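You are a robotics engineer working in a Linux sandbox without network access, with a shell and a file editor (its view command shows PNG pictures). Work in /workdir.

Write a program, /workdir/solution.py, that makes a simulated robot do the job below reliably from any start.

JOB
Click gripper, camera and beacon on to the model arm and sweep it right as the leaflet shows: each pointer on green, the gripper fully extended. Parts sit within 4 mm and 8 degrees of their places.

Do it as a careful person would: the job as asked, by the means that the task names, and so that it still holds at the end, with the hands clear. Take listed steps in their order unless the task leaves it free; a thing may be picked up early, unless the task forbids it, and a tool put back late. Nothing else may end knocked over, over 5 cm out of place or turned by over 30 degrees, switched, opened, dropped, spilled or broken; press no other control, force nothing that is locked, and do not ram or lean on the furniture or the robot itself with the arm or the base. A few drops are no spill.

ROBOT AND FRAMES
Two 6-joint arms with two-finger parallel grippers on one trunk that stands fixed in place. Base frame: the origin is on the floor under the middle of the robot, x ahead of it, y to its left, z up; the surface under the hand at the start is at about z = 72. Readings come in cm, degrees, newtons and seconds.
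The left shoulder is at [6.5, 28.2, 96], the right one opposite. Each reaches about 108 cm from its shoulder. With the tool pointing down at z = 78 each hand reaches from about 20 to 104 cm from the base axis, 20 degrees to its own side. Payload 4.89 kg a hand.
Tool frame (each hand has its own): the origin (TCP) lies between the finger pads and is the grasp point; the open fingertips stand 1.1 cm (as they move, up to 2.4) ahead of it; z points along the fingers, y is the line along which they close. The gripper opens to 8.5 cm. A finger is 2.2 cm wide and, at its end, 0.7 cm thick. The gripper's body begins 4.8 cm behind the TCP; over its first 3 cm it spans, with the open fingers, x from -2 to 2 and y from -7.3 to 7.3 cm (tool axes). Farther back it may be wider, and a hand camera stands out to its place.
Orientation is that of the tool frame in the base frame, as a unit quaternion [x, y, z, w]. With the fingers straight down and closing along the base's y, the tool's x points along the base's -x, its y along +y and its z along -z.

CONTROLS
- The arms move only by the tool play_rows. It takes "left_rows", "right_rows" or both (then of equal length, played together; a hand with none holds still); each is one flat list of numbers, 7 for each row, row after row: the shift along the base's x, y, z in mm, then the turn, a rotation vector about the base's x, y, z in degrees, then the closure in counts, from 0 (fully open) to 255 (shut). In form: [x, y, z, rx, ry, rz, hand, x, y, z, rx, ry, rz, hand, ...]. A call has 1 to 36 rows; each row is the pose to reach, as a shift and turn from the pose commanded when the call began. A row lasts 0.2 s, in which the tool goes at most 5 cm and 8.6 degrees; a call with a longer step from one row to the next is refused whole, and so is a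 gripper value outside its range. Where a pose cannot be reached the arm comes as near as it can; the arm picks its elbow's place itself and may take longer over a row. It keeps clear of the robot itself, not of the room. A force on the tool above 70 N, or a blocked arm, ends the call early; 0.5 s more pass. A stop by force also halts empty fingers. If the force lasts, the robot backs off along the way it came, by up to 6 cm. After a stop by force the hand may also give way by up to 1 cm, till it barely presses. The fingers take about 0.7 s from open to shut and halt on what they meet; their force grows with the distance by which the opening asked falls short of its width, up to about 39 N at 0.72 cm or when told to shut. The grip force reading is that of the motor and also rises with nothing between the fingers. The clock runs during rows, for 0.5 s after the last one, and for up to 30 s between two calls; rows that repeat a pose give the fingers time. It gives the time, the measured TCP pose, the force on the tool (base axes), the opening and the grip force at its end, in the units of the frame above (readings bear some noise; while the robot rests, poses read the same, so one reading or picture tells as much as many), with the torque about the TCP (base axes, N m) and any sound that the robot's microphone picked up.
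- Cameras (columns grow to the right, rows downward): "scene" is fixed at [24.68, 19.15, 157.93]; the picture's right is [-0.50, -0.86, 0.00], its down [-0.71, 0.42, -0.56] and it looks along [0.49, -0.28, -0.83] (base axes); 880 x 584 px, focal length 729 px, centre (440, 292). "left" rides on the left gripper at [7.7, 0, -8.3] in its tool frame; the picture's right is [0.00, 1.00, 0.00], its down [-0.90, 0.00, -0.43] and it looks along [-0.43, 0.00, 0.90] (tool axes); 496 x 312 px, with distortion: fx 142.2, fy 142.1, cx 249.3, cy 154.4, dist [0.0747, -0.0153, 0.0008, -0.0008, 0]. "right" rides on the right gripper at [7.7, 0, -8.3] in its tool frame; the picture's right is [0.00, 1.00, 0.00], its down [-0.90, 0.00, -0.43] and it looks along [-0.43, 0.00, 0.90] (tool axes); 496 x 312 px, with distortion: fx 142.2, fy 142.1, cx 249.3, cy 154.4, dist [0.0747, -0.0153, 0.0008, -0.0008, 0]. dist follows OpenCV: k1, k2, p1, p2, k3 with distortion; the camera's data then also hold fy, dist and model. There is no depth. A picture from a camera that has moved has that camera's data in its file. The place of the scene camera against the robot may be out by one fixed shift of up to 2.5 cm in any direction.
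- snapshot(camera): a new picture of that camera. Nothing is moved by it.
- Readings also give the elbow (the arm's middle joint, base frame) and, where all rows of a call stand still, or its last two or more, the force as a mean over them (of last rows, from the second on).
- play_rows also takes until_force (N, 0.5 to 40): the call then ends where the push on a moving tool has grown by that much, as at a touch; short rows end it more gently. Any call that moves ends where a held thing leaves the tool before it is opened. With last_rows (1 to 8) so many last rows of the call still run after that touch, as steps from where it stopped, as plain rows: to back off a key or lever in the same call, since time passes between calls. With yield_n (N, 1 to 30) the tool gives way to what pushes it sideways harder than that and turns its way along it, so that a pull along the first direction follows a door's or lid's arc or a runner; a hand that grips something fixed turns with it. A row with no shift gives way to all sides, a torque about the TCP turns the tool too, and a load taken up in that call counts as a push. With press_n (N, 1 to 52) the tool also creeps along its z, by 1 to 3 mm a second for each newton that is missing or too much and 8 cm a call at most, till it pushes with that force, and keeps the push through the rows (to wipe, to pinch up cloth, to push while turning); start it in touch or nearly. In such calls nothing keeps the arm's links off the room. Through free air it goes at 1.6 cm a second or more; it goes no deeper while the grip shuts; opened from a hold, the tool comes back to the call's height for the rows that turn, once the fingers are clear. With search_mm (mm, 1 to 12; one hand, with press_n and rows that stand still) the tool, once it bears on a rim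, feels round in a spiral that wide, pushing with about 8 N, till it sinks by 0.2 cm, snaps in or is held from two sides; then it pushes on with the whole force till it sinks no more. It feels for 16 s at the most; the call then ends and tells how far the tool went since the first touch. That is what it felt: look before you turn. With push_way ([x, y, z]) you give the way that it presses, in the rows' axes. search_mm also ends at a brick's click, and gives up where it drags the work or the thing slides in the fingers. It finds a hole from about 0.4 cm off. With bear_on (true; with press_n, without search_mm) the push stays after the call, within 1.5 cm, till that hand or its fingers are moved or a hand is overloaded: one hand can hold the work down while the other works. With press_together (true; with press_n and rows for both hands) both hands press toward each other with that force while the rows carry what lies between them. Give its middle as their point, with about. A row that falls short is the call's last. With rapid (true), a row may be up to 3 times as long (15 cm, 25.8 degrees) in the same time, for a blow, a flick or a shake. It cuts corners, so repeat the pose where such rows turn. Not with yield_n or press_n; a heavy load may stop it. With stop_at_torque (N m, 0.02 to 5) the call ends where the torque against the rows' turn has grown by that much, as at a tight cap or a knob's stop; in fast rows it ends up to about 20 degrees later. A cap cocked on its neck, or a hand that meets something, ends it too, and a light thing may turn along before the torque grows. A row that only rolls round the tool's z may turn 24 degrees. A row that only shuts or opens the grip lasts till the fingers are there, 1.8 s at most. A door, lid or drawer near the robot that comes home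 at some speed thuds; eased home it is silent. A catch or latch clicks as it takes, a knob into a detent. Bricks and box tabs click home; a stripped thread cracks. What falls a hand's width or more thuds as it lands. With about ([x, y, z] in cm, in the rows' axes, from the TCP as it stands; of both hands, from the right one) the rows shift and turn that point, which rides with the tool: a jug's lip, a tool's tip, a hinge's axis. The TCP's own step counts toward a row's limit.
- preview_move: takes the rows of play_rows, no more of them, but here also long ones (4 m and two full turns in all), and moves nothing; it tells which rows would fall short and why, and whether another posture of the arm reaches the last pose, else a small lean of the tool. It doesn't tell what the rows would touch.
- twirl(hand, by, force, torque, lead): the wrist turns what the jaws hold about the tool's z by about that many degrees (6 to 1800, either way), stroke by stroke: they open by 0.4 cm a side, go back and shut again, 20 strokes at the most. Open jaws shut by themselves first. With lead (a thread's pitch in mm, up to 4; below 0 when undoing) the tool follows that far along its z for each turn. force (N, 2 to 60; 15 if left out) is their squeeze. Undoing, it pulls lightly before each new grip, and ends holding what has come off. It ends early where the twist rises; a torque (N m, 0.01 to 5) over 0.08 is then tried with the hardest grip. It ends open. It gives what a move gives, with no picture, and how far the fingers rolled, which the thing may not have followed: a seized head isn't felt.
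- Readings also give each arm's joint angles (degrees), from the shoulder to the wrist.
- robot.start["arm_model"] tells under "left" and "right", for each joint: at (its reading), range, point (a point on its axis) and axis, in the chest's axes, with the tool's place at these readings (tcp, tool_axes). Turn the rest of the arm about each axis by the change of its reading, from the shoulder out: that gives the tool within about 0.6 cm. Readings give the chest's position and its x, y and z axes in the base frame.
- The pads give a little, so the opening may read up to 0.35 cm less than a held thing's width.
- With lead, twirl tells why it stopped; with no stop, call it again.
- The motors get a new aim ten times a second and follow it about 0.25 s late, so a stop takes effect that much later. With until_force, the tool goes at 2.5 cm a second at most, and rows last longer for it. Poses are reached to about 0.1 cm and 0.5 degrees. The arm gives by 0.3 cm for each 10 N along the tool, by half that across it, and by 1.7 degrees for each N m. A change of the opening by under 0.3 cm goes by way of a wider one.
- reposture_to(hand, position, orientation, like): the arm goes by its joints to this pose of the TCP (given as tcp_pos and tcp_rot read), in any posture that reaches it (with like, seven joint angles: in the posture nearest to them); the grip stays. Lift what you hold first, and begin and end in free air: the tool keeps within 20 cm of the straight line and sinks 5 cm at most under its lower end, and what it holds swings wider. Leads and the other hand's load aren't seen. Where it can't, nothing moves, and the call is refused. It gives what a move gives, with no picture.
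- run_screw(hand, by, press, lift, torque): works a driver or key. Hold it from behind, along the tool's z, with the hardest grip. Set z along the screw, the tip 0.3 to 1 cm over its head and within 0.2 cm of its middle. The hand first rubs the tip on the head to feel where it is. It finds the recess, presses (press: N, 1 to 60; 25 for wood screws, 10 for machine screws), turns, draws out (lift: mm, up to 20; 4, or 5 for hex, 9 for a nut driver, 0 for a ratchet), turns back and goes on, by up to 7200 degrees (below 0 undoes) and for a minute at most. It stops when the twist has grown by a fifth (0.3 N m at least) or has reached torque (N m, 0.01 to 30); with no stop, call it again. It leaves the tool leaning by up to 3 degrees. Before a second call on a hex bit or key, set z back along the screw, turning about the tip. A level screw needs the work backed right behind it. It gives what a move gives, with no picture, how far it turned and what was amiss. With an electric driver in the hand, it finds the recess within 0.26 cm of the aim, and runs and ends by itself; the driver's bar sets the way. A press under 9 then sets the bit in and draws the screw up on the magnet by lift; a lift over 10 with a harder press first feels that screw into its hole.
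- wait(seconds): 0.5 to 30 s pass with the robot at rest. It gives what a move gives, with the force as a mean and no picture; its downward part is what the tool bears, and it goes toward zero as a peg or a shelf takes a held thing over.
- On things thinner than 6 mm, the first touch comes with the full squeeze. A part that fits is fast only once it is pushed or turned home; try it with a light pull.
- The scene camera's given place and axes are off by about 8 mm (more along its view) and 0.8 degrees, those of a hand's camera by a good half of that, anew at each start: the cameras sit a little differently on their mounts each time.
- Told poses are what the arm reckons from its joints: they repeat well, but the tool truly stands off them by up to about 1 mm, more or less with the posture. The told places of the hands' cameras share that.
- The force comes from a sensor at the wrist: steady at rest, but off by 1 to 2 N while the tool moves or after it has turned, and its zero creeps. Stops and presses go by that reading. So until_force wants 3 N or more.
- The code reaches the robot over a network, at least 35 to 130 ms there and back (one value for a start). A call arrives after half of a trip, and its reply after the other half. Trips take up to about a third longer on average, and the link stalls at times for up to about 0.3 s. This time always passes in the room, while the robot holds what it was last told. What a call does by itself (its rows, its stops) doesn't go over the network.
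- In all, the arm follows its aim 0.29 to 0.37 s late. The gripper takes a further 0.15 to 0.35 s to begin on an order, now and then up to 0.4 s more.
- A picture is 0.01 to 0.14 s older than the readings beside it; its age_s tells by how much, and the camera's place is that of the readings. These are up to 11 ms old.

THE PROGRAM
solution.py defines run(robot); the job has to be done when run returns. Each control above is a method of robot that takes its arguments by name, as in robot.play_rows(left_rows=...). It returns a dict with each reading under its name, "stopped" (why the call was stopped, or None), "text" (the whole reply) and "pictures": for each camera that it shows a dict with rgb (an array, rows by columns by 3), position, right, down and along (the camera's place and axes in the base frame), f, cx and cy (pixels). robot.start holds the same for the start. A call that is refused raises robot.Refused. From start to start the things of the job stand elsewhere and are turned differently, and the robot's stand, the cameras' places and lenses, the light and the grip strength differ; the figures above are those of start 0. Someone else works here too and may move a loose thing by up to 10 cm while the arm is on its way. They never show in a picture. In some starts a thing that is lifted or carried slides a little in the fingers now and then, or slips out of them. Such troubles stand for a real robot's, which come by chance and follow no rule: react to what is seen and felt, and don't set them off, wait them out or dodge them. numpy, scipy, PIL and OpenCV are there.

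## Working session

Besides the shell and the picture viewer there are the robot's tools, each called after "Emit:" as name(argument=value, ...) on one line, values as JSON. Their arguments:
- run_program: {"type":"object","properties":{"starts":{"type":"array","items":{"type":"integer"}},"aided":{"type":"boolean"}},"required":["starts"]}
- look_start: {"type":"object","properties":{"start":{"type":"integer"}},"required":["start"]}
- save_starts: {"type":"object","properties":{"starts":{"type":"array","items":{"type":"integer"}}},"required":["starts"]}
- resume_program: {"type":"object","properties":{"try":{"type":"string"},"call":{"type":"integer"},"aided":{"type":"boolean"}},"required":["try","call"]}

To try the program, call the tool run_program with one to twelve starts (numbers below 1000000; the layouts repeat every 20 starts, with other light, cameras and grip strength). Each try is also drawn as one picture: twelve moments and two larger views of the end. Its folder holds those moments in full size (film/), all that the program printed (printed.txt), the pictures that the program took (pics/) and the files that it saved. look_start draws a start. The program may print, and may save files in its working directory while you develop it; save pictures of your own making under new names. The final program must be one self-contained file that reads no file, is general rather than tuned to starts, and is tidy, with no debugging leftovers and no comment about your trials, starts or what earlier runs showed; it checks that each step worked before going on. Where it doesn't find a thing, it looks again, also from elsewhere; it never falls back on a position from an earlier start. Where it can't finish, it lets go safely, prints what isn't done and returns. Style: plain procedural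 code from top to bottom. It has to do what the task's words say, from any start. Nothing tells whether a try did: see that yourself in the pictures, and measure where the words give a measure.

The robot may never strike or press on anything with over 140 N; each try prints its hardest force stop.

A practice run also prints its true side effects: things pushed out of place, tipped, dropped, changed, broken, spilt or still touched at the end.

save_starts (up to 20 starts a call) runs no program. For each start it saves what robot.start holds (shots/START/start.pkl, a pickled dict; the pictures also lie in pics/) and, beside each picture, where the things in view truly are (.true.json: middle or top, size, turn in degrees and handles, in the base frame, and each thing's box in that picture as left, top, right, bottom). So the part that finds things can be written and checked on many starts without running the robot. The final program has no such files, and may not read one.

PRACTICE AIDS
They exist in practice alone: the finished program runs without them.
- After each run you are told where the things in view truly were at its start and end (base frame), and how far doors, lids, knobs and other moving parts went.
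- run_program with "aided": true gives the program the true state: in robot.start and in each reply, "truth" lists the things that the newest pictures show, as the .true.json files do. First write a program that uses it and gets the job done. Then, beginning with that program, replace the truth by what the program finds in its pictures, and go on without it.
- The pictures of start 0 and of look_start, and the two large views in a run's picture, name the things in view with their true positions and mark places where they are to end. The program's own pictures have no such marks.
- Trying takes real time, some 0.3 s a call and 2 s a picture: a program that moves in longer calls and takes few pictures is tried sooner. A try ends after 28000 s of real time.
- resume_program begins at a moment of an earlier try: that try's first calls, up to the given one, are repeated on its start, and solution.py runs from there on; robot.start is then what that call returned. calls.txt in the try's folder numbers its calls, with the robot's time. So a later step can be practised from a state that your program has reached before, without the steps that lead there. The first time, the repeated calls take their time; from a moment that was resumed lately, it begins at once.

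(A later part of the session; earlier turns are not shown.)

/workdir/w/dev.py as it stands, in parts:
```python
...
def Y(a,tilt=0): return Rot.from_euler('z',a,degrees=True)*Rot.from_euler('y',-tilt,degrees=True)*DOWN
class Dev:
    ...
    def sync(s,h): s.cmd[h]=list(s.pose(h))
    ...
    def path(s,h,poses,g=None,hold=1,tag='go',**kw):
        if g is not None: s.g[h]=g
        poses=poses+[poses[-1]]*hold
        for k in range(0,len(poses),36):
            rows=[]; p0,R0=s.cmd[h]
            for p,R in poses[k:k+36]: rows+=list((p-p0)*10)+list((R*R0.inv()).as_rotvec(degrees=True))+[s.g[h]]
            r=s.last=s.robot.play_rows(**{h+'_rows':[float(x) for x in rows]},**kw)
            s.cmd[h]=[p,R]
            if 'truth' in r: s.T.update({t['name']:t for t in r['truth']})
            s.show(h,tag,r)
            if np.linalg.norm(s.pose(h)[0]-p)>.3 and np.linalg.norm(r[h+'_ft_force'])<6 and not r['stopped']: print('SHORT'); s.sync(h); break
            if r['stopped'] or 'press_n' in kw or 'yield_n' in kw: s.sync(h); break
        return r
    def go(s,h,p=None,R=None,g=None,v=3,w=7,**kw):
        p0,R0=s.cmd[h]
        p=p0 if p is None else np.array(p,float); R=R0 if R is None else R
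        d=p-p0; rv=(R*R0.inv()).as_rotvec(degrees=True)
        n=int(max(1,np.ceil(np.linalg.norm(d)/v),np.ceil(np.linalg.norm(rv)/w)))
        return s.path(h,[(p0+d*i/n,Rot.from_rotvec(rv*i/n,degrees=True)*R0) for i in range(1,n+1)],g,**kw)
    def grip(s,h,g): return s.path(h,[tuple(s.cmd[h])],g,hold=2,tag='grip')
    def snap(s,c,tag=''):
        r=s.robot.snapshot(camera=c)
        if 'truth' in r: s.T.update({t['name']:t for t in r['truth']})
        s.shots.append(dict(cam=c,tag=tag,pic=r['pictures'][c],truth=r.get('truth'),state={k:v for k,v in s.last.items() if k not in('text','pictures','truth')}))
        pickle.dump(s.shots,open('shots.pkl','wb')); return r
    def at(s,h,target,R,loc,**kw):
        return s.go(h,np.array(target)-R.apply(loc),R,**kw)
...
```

Emit:
run_program(starts=[1], aided=true)

```text
start 1: the program ran to its end; ended at 77 s after 61 calls; force stops 0; side effects: none; picture: runs/006_start1/film.png
truly, at the start (base frame, cm): beacon middle [76.1, 21.6, 73.9], turned 85.0 degrees; model gripper middle [63.3, 12.9, 74.2], turned 27.0 degrees; model camera middle [71.2, 26.0, 73.9], turned -16.0 degrees; turret middle [67.5, 1.3, 81.0], turned to -45.0 degrees (shut -45.0, open 0.0); upper arm middle [72.8, 6.6, 82.5], turned to -90.0 degrees (shut -90.0, open 45.0); slide middle [80.2, 14.0, 86.9], slid to -0.0 (shut 0.0, open 3.0); forearm middle [79.0, 12.8, 82.5], turned to -0.0 degrees (shut 0.0, open 110.0); wrist middle [80.8, 14.6, 84.7], turned to 90.0 degrees (shut -30.0, open 90.0); parts block middle [63.5, 27.3, 72.6], turned -90.0 degrees
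truly, at the end (base frame, cm): beacon middle [76.1, 21.6, 73.9], turned 85.0 degrees; model gripper middle [80.3, 14.1, 89.5], turned -45.0 degrees; model camera middle [82.4, 16.2, 86.4], turned -45.0 degrees; slide middle [80.2, 14.0, 86.9], slid to -0.0 (shut 0.0, open 3.0); wrist middle [80.8, 14.6, 84.7], turned to 89.6 degrees (shut -30.0, open 90.0); forearm middle [79.0, 12.8, 82.5], turned to -0.0 degrees (shut 0.0, open 110.0); upper arm middle [72.8, 6.6, 82.5], turned to -90.0 degrees (shut -90.0, open 45.0); arm leaflet middle [96.2, 21.8, 85.3], turned -104.0 degrees; turret middle [67.5, 1.3, 81.0], turned to -45.0 degrees (shut -45.0, open 0.0); parts block middle [63.5, 27.3, 72.6], turned -90.0 degrees
truly, parts that move: turret turns from -45 (shut) to 0 (open) degrees: -45 at the start, -45 to -44.9 on the way, -45 at the end; upper arm turns from -90 (shut) to 45 (open) degrees: -90 at the start, -90 to -90 on the way, -90 at the end; slide slides from 0 (shut) to 30 (open) mm: -0 at the start, -0 to -0 on the way, -0 at the end; forearm turns from 0 (shut) to 110 (open) degrees: -0 at the start, -0 to 0.1 on the way, -0 at the end; wrist turns from -30 (shut) to 90 (open) degrees: 90 at the start, 89.6 to 90 on the way, 89.6 at the end
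] dp=[0.04 0.13 0.19] dr=[ 0.2 -0.   0.3] F=[1.8, 1.1, 1.3] M=[0.23, -0.24, -0.02] op=2.2 gf=33.6 stop=None {}
   TRUE model camera {'centre': [82.3, 16.2, 86.4], 'size': [2.2, 2.0, 3.8], 'yaw': -45.0, 'tilt': 0, 'foot_top_z': [84.5, 88.3]}
   TRUE wrist {'centre': [80.8, 14.6, 84.7], 'now': 90.0}
dz=-0.5 left t=69.6 p=[82.26 16.12 87.68] dp=[0.06 0.12 0.28] dr=[ 0.2 -0.   0.3] F=[0.2, 2.8, 4.1] M=[0.19, -0.22, -0.04] op=2.2 gf=33.8 stop=None {}
SHORT
   TRUE model camera {'centre': [82.4, 16.2, 86.4], 'size': [2.2, 2.0, 3.8], 'yaw': -45.0, 'tilt': 0, 'foot_top_z': [84.5, 88.3]}
   TRUE wrist {'centre': [80.8, 14.6, 84.7], 'now': 89.9}
dz=-0.6 left t=70.6 p=[82.26 16.13 87.67] dp=[0.06 0.13 0.37] dr=[0.  0.  0.1] F=[1.5, 4.0, 9.1] M=[0.21, -0.16, 0.15] op=2.2 gf=33.4 stop=None {}
   TRUE model camera {'centre': [82.4, 16.2, 86.4], 'size': [2.2, 2.0, 3.8], 'yaw': -45.0, 'tilt': 0, 'foot_top_z': [84.5, 88.3]}
   TRUE wrist {'centre': [80.8, 14.6, 84.7], 'now': 89.7}
dz=-0.7 left t=71.7 p=[82.27 16.13 87.67] dp=[0.07 0.13 0.47] dr=[ 0.  0. -0.] F=[-0.1, 7.0, 11.8] M=[0.12, -0.15, 0.05] op=2.2 gf=33.7 stop=None {}
   TRUE model camera {'centre': [82.4, 16.2, 86.4], 'size': [2.2, 2.0, 3.8], 'yaw': -45.0, 'tilt': 0, 'foot_top_z': [84.5, 88.3]}
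   TRUE wrist {'centre': [80.8, 14.6, 84.7], 'now': 89.6}
   TRUE model camera {'centre': [82.4, 16.2, 86.4], 'size': [2.2, 2.0, 3.8], 'yaw': -45.0, 'tilt': 0, 'foot_top_z': [84.5, 88.3]}
   TRUE wrist {'centre': [80.8, 14.6, 84.7], 'now': 89.6}
   TRUE turret {'centre': [67.5, 1.3, 81.0], 'now': -45.0}
   TRUE forearm {'centre': [79.0, 12.8, 82.5], 'now': -0.0}
   TRUE upper arm {'centre': [72.8, 6.6, 82.5], 'now': -90.0}
go left t=72.8 p=[82.27 16.13 87.67] dp=[0.07 0.13 0.17] dr=[-0.1  0.  -0. ] F=[1.0, 6.7, 5.9] M=[0.09, -0.18, 0.09] op=2.2 gf=33.5 stop=None {}
grip left t=75.3 p=[82.27 16.14 87.67] dp=[0.07 0.14 0.17] dr=[-0.1  0.  -0. ] F=[-0.7, -1.0, -1.1] M=[0.14, -0.11, -0.02] op=4.2 gf=0.0 stop=None {}
go left t=76.9 p=[82.09 15.9  97.26] dp=[-0.11 -0.1  -0.24] dr=[-0.1  0.  -0. ] F=[-0.9, -0.8, -1.4] M=[0.11, -0.13, -0.02] op=4.2 gf=0.0 stop=None {}
   TRUE model camera {'centre': [82.4, 16.2, 86.4], 'size': [2.2, 2.0, 3.8], 'yaw': -45.0, 'tilt': 0, 'foot_top_z': [84.5, 88.3]}
   TRUE wrist {'centre': [80.8, 14.6, 84.7], 'now': 89.6}
   TRUE turret {'centre': [67.5, 1.3, 81.0], 'now': -45.0}
   TRUE forearm {'centre': [79.0, 12.8, 82.5], 'now': -0.0}
   TRUE upper arm {'centre': [72.8, 6.6, 82.5], 'now': -90.0}
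```

```bash
cd /workdir/w; cat ../runs/006_start1/printed.txt | grep -v "TRUE wrist" | sed -e "s/'size': \[[^]]*\], //; s/stop=None//; s/left t=[0-9.]* //" | awk '/TRUE/{sub(/.*centre.: /,"");printf " %s",$0;next}{printf "\n%s",$0}' | sed -e "s/'foot_top_z.*//" | cut -c1-210
```

```text
go right t=3.7 p=[ 44.99 -45.   107.99] dp=[-0.01  0.   -0.01] dr=[ 0.1 -0.1  0. ] F=[0.8, 0.6, -0.4] M=[-0.08, 0.11, 0.01] op=8.51 gf=0.1  {}
go p=[62.84 12.68 94.91] dp=[-0.03 -0.   -0.01] dr=[-0.1 -0.   0.1] F=[-2.1, -0.6, 0.7] M=[0.07, -0.25, -0.04] op=5.24 gf=0.0  {}
go p=[62.84 12.68 74.87] dp=[-0.03 -0.   -0.05] dr=[ 0.  -0.   0.1] F=[-2.0, -1.0, 1.3] M=[0.09, -0.21, -0.02] op=5.24 gf=0.0  {}
grip p=[62.84 12.68 74.9 ] dp=[-0.03 -0.   -0.02] dr=[-0.1 -0.   0.1] F=[-1.8, -1.3, 1.5] M=[0.16, -0.2, 0.0] op=3.0 gf=33.6  {}
go p=[62.87 12.67 96.98] dp=[-0.   -0.01  0.06] dr=[-0.1 -0.   0.1] F=[-1.8, -1.3, 0.7] M=[0.12, -0.21, -0.02] op=3.0 gf=33.7  {} [63.3, 12.8, 96.3], 'yaw': 27.0, 'tilt': 0, 
go p=[79.87 14.33 98.13] dp=[-0.02 -0.04  0.01] dr=[ 0.  -0.1  0.1] F=[-2.4, -0.3, 3.8] M=[0.18, -0.2, 0.08] op=3.0 gf=34.2  {}
go p=[79.85 14.34 91.93] dp=[-0.04 -0.03  0.01] dr=[ 0.  -0.1  0.1] F=[-2.3, -0.3, 3.2] M=[0.15, -0.21, 0.07] op=3.0 gf=34.0  {} [80.2, 13.9, 91.3], 'yaw': -45.0, 'tilt': 1, 
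dz=1.2 p=[79.84 14.33 91.32] dp=[-0.05 -0.04  0.  ] dr=[ 0.  -0.1  0.1] F=[-2.2, -0.8, 3.5] M=[0.23, -0.19, 0.1] op=3.0 gf=34.1  {} [80.2, 13.9, 90.7], 'yaw': -45.0, 'tilt': 1, 
dz=0.9 p=[79.85 14.32 90.99] dp=[-0.04 -0.05 -0.03] dr=[ 0.  -0.1  0.1] F=[-2.1, -1.4, 3.0] M=[0.31, -0.2, 0.13] op=3.0 gf=33.5  {} [80.2, 13.9, 90.3], 'yaw': -45.0, 'tilt': 1, 
dz=0.7 p=[79.84 14.34 90.8 ] dp=[-0.05 -0.03 -0.02] dr=[ 0.  -0.1  0.1] F=[-1.9, -0.6, 3.7] M=[0.22, -0.18, 0.1] op=3.0 gf=33.8  {} [80.2, 13.9, 90.1], 'yaw': -45.0, 'tilt': 1, 
dz=0.5 p=[79.87 14.35 90.58] dp=[-0.02 -0.02 -0.04] dr=[ 0.  -0.1  0.1] F=[-2.3, 0.0, 4.0] M=[0.22, -0.23, 0.13] op=3.0 gf=33.6  {} [80.2, 14.0, 89.9], 'yaw': -45.0, 'tilt': 1, 
dz=0.4 p=[79.87 14.35 90.58] dp=[-0.02 -0.02  0.06] dr=[ 0.  -0.1  0.1] F=[-1.8, -0.5, 3.8] M=[0.23, -0.16, 0.1] op=3.0 gf=33.7  {} [80.2, 14.0, 89.9], 'yaw': -45.0, 'tilt': 1, 
dz=0.3 p=[79.87 14.35 90.47] dp=[-0.02 -0.02  0.05] dr=[ 0.  -0.1  0.1] F=[-1.7, 0.0, 3.2] M=[0.18, -0.14, 0.06] op=3.0 gf=34.0  {} [80.2, 14.0, 89.8], 'yaw': -45.0, 'tilt': 1, 
dz=0.2 p=[79.87 14.34 90.35] dp=[-0.02 -0.03  0.03] dr=[ 0.  -0.1  0.1] F=[-1.6, -0.1, 2.8] M=[0.16, -0.13, 0.07] op=3.0 gf=33.9  {} [80.2, 14.0, 89.7], 'yaw': -45.0, 'tilt': 1, 
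dz=0.1 p=[79.86 14.37 90.27] dp=[-0.03  0.    0.05] dr=[ 0.  -0.1  0.1] F=[-1.7, -0.2, 3.8] M=[0.16, -0.18, 0.07] op=3.0 gf=34.1  {} [80.2, 14.0, 89.6], 'yaw': -45.0, 'tilt': 1, 
dz=0 p=[79.86 14.37 90.25] dp=[-0.03  0.    0.13] dr=[-0.1 -0.1  0.1] F=[-1.5, -0.7, 5.7] M=[0.22, -0.16, 0.09] op=3.0 gf=33.8  {} [80.2, 14.0, 89.6], 'yaw': -45.0, 'tilt': 1, 
dz=-0.1 p=[79.85 14.41 90.17] dp=[-0.04  0.04  0.15] dr=[-0.3  0.2  0. ] F=[-1.3, 0.1, 6.7] M=[0.16, -0.01, 0.09] op=3.0 gf=33.9  {'heard': 'snap'} [80.2, 14.0, 89.5], 'yaw': -45.0, 'tilt': 0, 
dz=-0.2 p=[79.87 14.4  90.16] dp=[-0.02  0.03  0.24] dr=[-0.2  0.3 -0.1] F=[-1.1, 1.4, 7.6] M=[0.11, 0.04, -0.02] op=3.0 gf=33.7  {} [80.2, 14.0, 89.5], 'yaw': -45.0, 'tilt': 0, 
dz=-0.3 p=[79.85 14.43 90.15] dp=[-0.04  0.06  0.33] dr=[-0.4  0.2  0. ] F=[-0.8, -0.4, 9.6] M=[0.16, 0.11, -0.03] op=3.0 gf=33.4  {} [80.2, 14.0, 89.5], 'yaw': -45.0, 'tilt': 0, 
dz=-0.4 p=[79.87 14.41 90.15] dp=[-0.02  0.04  0.43] dr=[-0.3  0.2 -0.1] F=[-2.0, 1.1, 11.3] M=[0.11, 0.06, -0.03] op=3.0 gf=33.7  {} [80.2, 14.0, 89.5], 'yaw': -45.0, 'tilt': 0, 
dz=-0.5 p=[79.87 14.41 90.15] dp=[-0.02  0.04  0.53] dr=[-0.3  0.2 -0.1] F=[-3.1, 1.6, 13.6] M=[0.18, 0.08, 0.02] op=3.0 gf=33.3  {} [80.2, 14.0, 89.5], 'yaw': -45.0, 'tilt': 0, 
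dz=-0.6 p=[79.87 14.41 90.14] dp=[-0.02  0.04  0.62] dr=[-0.3  0.2  0. ] F=[-3.2, 1.5, 15.4] M=[0.2, 0.13, 0.06] op=3.0 gf=33.8  {} [80.2, 14.0, 89.5], 'yaw': -45.0, 'tilt': 0, 
dz=-0.7 p=[79.86 14.41 90.14] dp=[-0.03  0.04  0.72] dr=[-0.2 -0.1  0.1] F=[-4.0, 2.5, 17.5] M=[0.13, 0.07, 0.05] op=3.0 gf=33.9  {} [80.2, 14.0, 89.5], 'yaw': -45.0, 'tilt': 0, 
go p=[79.86 14.41 90.14] dp=[-0.03  0.04  0.42] dr=[-0.3  0.  -0.2] F=[-3.5, 2.4, 11.8] M=[0.14, -0.06, 0.01] op=3.0 gf=33.8  {}
grip p=[79.86 14.42 90.14] dp=[-0.03  0.05  0.42] dr=[-0.3  0.1 -0. ] F=[-2.6, -0.8, 3.6] M=[0.25, -0.25, 0.13] op=4.16 gf=0.0  {}
SHORT
go p=[79.91 14.31 99.7 ] dp=[ 0.05 -0.11 -0.44] dr=[ 0.  -0.  -0.1] F=[-1.6, -0.4, 3.9] M=[0.19, -0.1, 0.06] op=4.16 gf=0.1  {}
SHORT [80.2, 14.0, 89.5], 'yaw': -45.0, 'tilt': 0, 
go p=[71.11 25.88 95.19] dp=[-0.06 -0.01 -0.01] dr=[0.1 0.3 0.3] F=[-0.7, -1.8, -2.6] M=[0.27, -0.09, -0.02] op=5.17 gf=0.0  {}
go p=[71.13 25.96 75.2 ] dp=[-0.04  0.07  0.  ] dr=[0.1 0.3 0.2] F=[-0.3, -1.9, -2.0] M=[0.25, -0.03, -0.01] op=5.17 gf=0.0  {}
grip p=[71.13 25.96 75.21] dp=[-0.04  0.07  0.01] dr=[0.1 0.3 0.2] F=[-0.1, -1.9, -2.1] M=[0.27, -0.01, -0.01] op=2.2 gf=33.4  {}
go p=[71.13 25.93 97.2 ] dp=[-0.04  0.04  0.  ] dr=[0.1 0.3 0.2] F=[-0.8, -2.1, -2.9] M=[0.33, -0.08, -0.03] op=2.2 gf=33.2  {} [71.2, 26.0, 95.9], 'yaw': -16.0, 'tilt': 1, 
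go p=[82.14 16.   95.89] dp=[-0.06  0.   -0.01] dr=[-0.   0.4  0.2] F=[-0.2, -1.5, -1.6] M=[0.21, -0.03, 0.01] op=2.2 gf=33.8  {}
go p=[82.22 16.04 89.73] dp=[0.02 0.04 0.03] dr=[0.1 0.3 0.3] F=[-1.4, -1.3, -1.9] M=[0.19, -0.21, 0.0] op=2.2 gf=34.2  {} [82.3, 16.1, 88.5], 'yaw': -45.0, 'tilt': 1, 
dz=1.2 p=[82.21 16.04 89.1 ] dp=[0.01 0.04 0.  ] dr=[0.1 0.3 0.3] F=[-0.8, -1.9, -1.3] M=[0.27, -0.14, -0.01] op=2.2 gf=33.8  {} [82.3, 16.1, 87.8], 'yaw': -45.0, 'tilt': 1, 
dz=0.9 p=[82.23 16.05 88.79] dp=[ 0.03  0.05 -0.01] dr=[0.1 0.3 0.3] F=[-0.2, -1.5, -1.2] M=[0.22, -0.04, -0.01] op=2.2 gf=33.6  {} [82.3, 16.1, 87.5], 'yaw': -45.0, 'tilt': 1, 
dz=0.7 p=[82.21 16.06 88.6 ] dp=[0.01 0.06 0.  ] dr=[0.1 0.3 0.3] F=[-0.5, -0.9, -1.2] M=[0.11, -0.08, 0.01] op=2.2 gf=34.0  {} [82.3, 16.1, 87.3], 'yaw': -45.0, 'tilt': 1, 
dz=0.5 p=[82.21 16.07 88.4 ] dp=[0.01 0.07 0.  ] dr=[0.1 0.3 0.3] F=[-0.7, -1.0, -1.3] M=[0.12, -0.09, 0.0] op=2.2 gf=33.9  {} [82.3, 16.1, 87.1], 'yaw': -45.0, 'tilt': 1, 
dz=0.4 p=[82.22 16.04 88.31] dp=[0.02 0.04 0.01] dr=[0.1 0.3 0.3] F=[-0.9, -1.2, -1.4] M=[0.15, -0.14, -0.01] op=2.2 gf=33.9  {} [82.3, 16.1, 87.0], 'yaw': -45.0, 'tilt': 1, 
dz=0.3 p=[82.2  16.09 88.2 ] dp=[0.   0.09 0.  ] dr=[0.1 0.3 0.3] F=[-0.7, -1.2, -0.8] M=[0.16, -0.09, 0.01] op=2.2 gf=34.4  {} [82.3, 16.1, 86.9], 'yaw': -45.0, 'tilt': 1, 
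dz=0.2 p=[82.21 16.04 88.1 ] dp=[0.01 0.04 0.  ] dr=[0.1 0.3 0.3] F=[-0.5, -1.3, -0.4] M=[0.19, -0.11, -0.01] op=2.2 gf=33.6  {} [82.3, 16.1, 86.8], 'yaw': -45.0, 'tilt': 1, 
dz=0.1 p=[82.22 16.05 88.07] dp=[0.02 0.05 0.07] dr=[0.1 0.3 0.3] F=[-0.4, -1.2, 1.5] M=[0.23, -0.14, 0.01] op=2.2 gf=33.5  {} [82.3, 16.1, 86.8], 'yaw': -45.0, 'tilt': 1, 
dz=0 p=[82.18 16.09 88.06] dp=[-0.02  0.09  0.16] dr=[0.1 0.3 0.3] F=[1.4, 0.0, 1.8] M=[0.25, -0.16, -0.01] op=2.2 gf=34.0  {} [82.3, 16.1, 86.8], 'yaw': -45.0, 'tilt': 0, 
dz=-0.1 p=[82.19 16.15 87.83] dp=[-0.01  0.15  0.03] dr=[0.1 0.4 0.3] F=[0.7, 0.7, -1.3] M=[0.24, -0.17, -0.02] op=2.2 gf=33.8  {} [82.3, 16.2, 86.5], 'yaw': -45.0, 'tilt': 1, 
dz=-0.2 p=[82.24 16.1  87.78] dp=[0.04 0.1  0.08] dr=[0.1 0.3 0.2] F=[1.0, 0.6, 0.7] M=[0.27, -0.09, -0.03] op=2.2 gf=33.8  {} [82.3, 16.1, 86.5], 'yaw': -45.0, 'tilt': 1, 
dz=-0.3 p=[82.22 16.11 87.78] dp=[0.02 0.11 0.18] dr=[0.1 0.1 0.3] F=[2.2, 0.7, 1.2] M=[0.21, -0.12, -0.02] op=2.2 gf=34.3  {'heard': 'snap'} [82.3, 16.1, 86.5], 'yaw': -45.0, 'tilt': 0, 
dz=-0.4 p=[82.24 16.13 87.69] dp=[0.04 0.13 0.19] dr=[ 0.2 -0.   0.3] F=[1.8, 1.1, 1.3] M=[0.23, -0.24, -0.02] op=2.2 gf=33.6  {} [82.3, 16.2, 86.4], 'yaw': -45.0, 'tilt': 0, 
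dz=-0.5 p=[82.26 16.12 87.68] dp=[0.06 0.12 0.28] dr=[ 0.2 -0.   0.3] F=[0.2, 2.8, 4.1] M=[0.19, -0.22, -0.04] op=2.2 gf=33.8  {}
SHORT [82.4, 16.2, 86.4], 'yaw': -45.0, 'tilt': 0, 
dz=-0.6 p=[82.26 16.13 87.67] dp=[0.06 0.13 0.37] dr=[0.  0.  0.1] F=[1.5, 4.0, 9.1] M=[0.21, -0.16, 0.15] op=2.2 gf=33.4  {} [82.4, 16.2, 86.4], 'yaw': -45.0, 'tilt': 0, 
dz=-0.7 p=[82.27 16.13 87.67] dp=[0.07 0.13 0.47] dr=[ 0.  0. -0.] F=[-0.1, 7.0, 11.8] M=[0.12, -0.15, 0.05] op=2.2 gf=33.7  {} [82.4, 16.2, 86.4], 'yaw': -45.0, 'tilt': 0, 
go p=[82.27 16.13 87.67] dp=[0.07 0.13 0.17] dr=[-0.1  0.  -0. ] F=[1.0, 6.7, 5.9] M=[0.09, -0.18, 0.09] op=2.2 gf=33.5  {}
grip p=[82.27 16.14 87.67] dp=[0.07 0.14 0.17] dr=[-0.1  0.  -0. ] F=[-0.7, -1.0, -1.1] M=[0.14, -0.11, -0.02] op=4.2 gf=0.0  {}
go p=[82.09 15.9  97.26] dp=[-0.11 -0.1  -0.24] dr=[-0.1  0.  -0. ] F=[-0.9, -0.8, -1.4] M=[0.11, -0.13, -0.02] op=4.2 gf=0.0  {} [82.4, 16.2, 86.4], 'yaw': -45.0, 'tilt': 0, 
```

```bash
cd /workdir; sed -i "s/if np.linalg.norm(s.pose(h)\[0\]-p)>.3 and/if np.linalg.norm(s.pose(h)[0]-p)>.8 and/" w/dev.py; cat > solution.py <<'E'
import sys; sys.path.insert(0,'/workdir/w')
from dev import *
def run(robot):
    d=Dev(robot); T=d.T; L='left'; R='right'
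    d.last=robot.wait(seconds=.5); d.g[L]=130; d.sync(L); d.sync(R)
    P=np.array([67.5,1.3,0]); u=np.array([1,1,0])/2**.5; X,Yv,Z=np.eye(3)
    def J(): print('      J',[T[n]['now'] for n in('turret','upper arm','forearm','wrist','slide')],T['model gripper']['centre'])
    def arc(piv,ax,total,step):
        p0,R0=d.cmd[L]; a=0
        for k in range(int(round(abs(total)/step))):
            b=a+step*np.sign(total); ps=[]
            for t in np.linspace(a,b,4)[1:]:
                Q=Rot.from_rotvec(ax*t,degrees=True); ps.append((piv+Q.apply(p0-piv),Q*R0))
            d.path(L,ps,tag=f'arc {b}'); a=b
            d.snap(L); J()
    # turret
    c=P+4.9*u+82.5*Z
    d.go(L,c+[0,0,18],Y(45,0),g=120)
    d.at(L,c,Y(45,0),[0,0,1.2]); d.grip(L,215)
    arc(P,Z,46,11.5)
    d.grip(L,120); d.go(L,d.cmd[L][0]+15*Z); d.snap(L); J()
    # elbow from the front
    Rf=Rot.from_rotvec([-90,0,0],degrees=True)*Y(0,90); print(Rf.as_matrix())
    c=P+13.7*Yv+82.5*Z
    d.at(L,c+[-10,0,10],Rf,[0,0,1.2]); d.at(L,c+[-6,0,0],Rf,[0,0,1.2]); d.at(L,c,Rf,[0,0,1.2]); d.grip(L,215)
    arc(P+9.5*Yv+82.5*Z,X,45,7.5)
    d.grip(L,120); d.go(L,d.cmd[L][0]-7*X); d.snap(L); J()
    # wrist
    W=P+9.5*Yv+82.5*Z+8.5*(Yv+Z)/2**.5
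    c=W+7.3*(Z-Yv)/2**.5; Rw=Rot.from_rotvec([135,0,0],degrees=True)*Rf
    d.at(L,c-7*X,Rw,[0,0,1.2]); d.at(L,c,Rw,[0,0,1.2]); d.grip(L,180)
    arc(W,X,-45,7.5)
    d.grip(L,120); d.go(L,d.cmd[L][0]-7*X); d.snap(L); J()
    # shoulder
    c=P+4.9*Yv+82.5*Z
    d.at(L,c-10*X+3*Z,Rf,[0,0,1.2]); d.at(L,c-3*X,Rf,[0,0,1.2]); d.at(L,c,Rf,[0,0,1.2]); d.grip(L,215)
    arc(P+82.5*Z,X,105,15)
    d.grip(L,120); d.go(L,d.cmd[L][0]-7*X); d.snap(L); J()
    # slide
    dirv=lambda a: np.cos(np.radians(a))*Yv+np.sin(np.radians(a))*Z
    W=P+82.5*Z+9.5*dirv(105)+8.5*dirv(150); c=W+7.3*dirv(195); Rs=Rot.from_rotvec([15,0,0],degrees=True)*Rf
    d.at(L,c-7*X,Rs,[0,0,1.2]); d.at(L,c,Rs,[0,0,1.2]); d.grip(L,180)
    for s in [.3,.6,1,2,2.6,2.9,3.1,3.3,3.5,3.7,4,4.4]:
        d.at(L,c+s*dirv(195),Rs,[0,0,1.2],tag=f'pull {s}'); d.snap(L); J()
    d.grip(L,120); d.go(L,d.cmd[L][0]-7*X); d.snap(L); J()
E
```

```text
(no output)
```

Emit:
resume_program(try="006_start1", call=61, aided=true)

```text
start 1: the program ran to its end; ended at 186 s after 103 calls; force stops 3, the hardest at 70 N; side effects: none; picture: runs/007_start1/film.png
truly, at the start (base frame, cm): beacon middle [76.1, 21.6, 73.9], turned 85.0 degrees; model gripper middle [63.3, 12.9, 74.2], turned 27.0 degrees; model camera middle [71.2, 26.0, 73.9], turned -16.0 degrees; turret middle [67.5, 1.3, 81.0], turned to -45.0 degrees (shut -45.0, open 0.0); upper arm middle [72.8, 6.6, 82.5], turned to -90.0 degrees (shut -90.0, open 45.0); slide middle [80.2, 14.0, 86.9], slid to -0.0 (shut 0.0, open 3.0); forearm middle [79.0, 12.8, 82.5], turned to -0.0 degrees (shut 0.0, open 110.0); wrist middle [80.8, 14.6, 84.7], turned to 90.0 degrees (shut -30.0, open 90.0); parts block middle [63.5, 27.3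, 72.6], turned -90.0 degrees
truly, at the end (base frame, cm): beacon middle [76.1, 21.6, 73.9], turned 85.0 degrees; model gripper middle [67.5, 19.4, 89.5], turned 0.0 degrees; model camera middle [67.5, 22.3, 86.4], turned 0.0 degrees; turret middle [67.5, 1.3, 81.0], turned to 0.0 degrees (shut -45.0, open 0.0); upper arm middle [67.5, 8.8, 82.5], turned to -90.0 degrees (shut -90.0, open 45.0); forearm middle [67.5, 17.6, 82.5], turned to -0.0 degrees (shut 0.0, open 110.0); slide middle [67.5, 19.3, 86.9], slid to -0.0 (shut 0.0, open 3.0); wrist middle [67.5, 20.1, 84.7], turned to 89.6 degrees (shut -30.0, open 90.0)
truly, parts that move: turret turns from -45 (shut) to 0 (open) degrees: -45 at the start, -45 to 0 on the way, 0 at the end; upper arm turns from -90 (shut) to 45 (open) degrees: -90 at the start, -90 to -90 on the way, -90 at the end; slide slides from 0 (shut) to 30 (open) mm: -0 at the start, -0 to -0 on the way, -0 at the end; forearm turns from 0 (shut) to 110 (open) degrees: -0 at the start, -0 to 0.1 on the way, -0 at the end; wrist turns from -30 (shut) to 90 (open) degrees: 90 at the start, 89.6 to 90 on the way, 89.6 at the end
st at 70 N'}
      J [0.0, -90.0, -0.0, 89.6, -0.0] [67.5, 19.4, 89.5]
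pull 3.1 left t=172.7 p=[ 65.6  -17.99  94.36] dp=[-0.7   0.58  1.13] dr=[ 1.   1.9 -0.3] F=[-27.6, 15.9, 35.4] M=[1.05, 2.34, 0.1] op=2.28 gf=0.0 stop=None {'hardest press of base, trunk or arm so far': '57 N', 'stops so far': '9, the hardest at 70 N'}
      J [0.0, -90.0, -0.0, 89.6, -0.0] [67.5, 19.4, 89.5]
pull 3.3 left t=173.8 p=[ 65.6  -18.24  94.31] dp=[-0.7   0.52  1.13] dr=[ 0.8  1.9 -0.3] F=[-26.6, 13.4, 35.7] M=[0.97, 2.31, 0.03] op=2.24 gf=0.0 stop=None {'hardest press of base, trunk or arm so far': '57 N', 'stops so far': '9, the hardest at 70 N'}
      J [0.0, -90.0, -0.0, 89.6, -0.0] [67.5, 19.4, 89.5]
pull 3.5 left t=175.0 p=[ 65.58 -18.3   94.35] dp=[-0.72  0.65  1.22] dr=[ 1.   2.  -0.4] F=[-27.4, 17.6, 36.8] M=[1.12, 2.37, 0.03] op=2.28 gf=0.1 stop=None {'hardest press of base, trunk or arm so far': '57 N', 'stops so far': '9, the hardest at 70 N'}
      J [0.0, -90.0, -0.0, 89.6, -0.0] [67.5, 19.4, 89.5]
pull 3.7 left t=176.3 p=[ 65.57 -18.47  94.3 ] dp=[-0.73  0.68  1.22] dr=[ 1.1  2.1 -0.4] F=[-28.0, 17.6, 38.5] M=[1.13, 2.42, 0.01] op=2.24 gf=0.0 stop=None {'hardest press of base, trunk or arm so far': '57 N', 'stops so far': '9, the hardest at 70 N'}
      J [0.0, -90.0, -0.0, 89.6, -0.0] [67.5, 19.4, 89.5]
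pull 4 left t=177.4 p=[ 65.53 -18.74  94.29] dp=[-0.77  0.69  1.29] dr=[ 1.1  2.1 -0.4] F=[-27.9, 19.4, 38.8] M=[1.23, 2.39, -0.04] op=2.24 gf=0.0 stop=None {'hardest press of base, trunk or arm so far': '57 N', 'stops so far': '9, the hardest at 70 N'}
      J [0.0, -90.0, -0.0, 89.6, -0.0] [67.5, 19.4, 89.5]
pull 4.4 left t=178.6 p=[ 65.49 -19.08  94.24] dp=[-0.81  0.74  1.34] dr=[ 0.9  2.  -0.5] F=[-27.3, 19.5, 41.3] M=[1.21, 2.5, 0.05] op=2.2 gf=0.1 stop=None {'hardest press of base, trunk or arm so far': '57 N', 'stops so far': '9, the hardest at 70 N'}
      J [0.0, -90.0, -0.0, 89.6, -0.0] [67.5, 19.4, 89.5]
grip left t=184.7 p=[ 65.8  -19.27  95.01] dp=[-0.5   0.55  2.11] dr=[ 0.2  2.3 -0.6] F=[-18.0, 10.0, 58.7] M=[1.07, 2.82, 0.05] op=3.91 gf=0.1 stop=None {'hardest press of base, trunk or arm so far': '57 N', 'stops so far': '9, the hardest at 70 N'}
go left t=186.1 p=[ 59.37 -19.85  92.75] dp=[ 0.07 -0.03 -0.15] dr=[-0.1 -0.6  0. ] F=[-5.4, -5.2, 2.4] M=[0.0, 0.28, 0.69] op=4.52 gf=0.0 stop=None {'hardest press of base, trunk or arm so far': '57 N', 'stops so far': '9, the hardest at 70 N'}
      J [0.0, -90.0, -0.0, 89.6, -0.0] [67.5, 19.4, 89.5]
```

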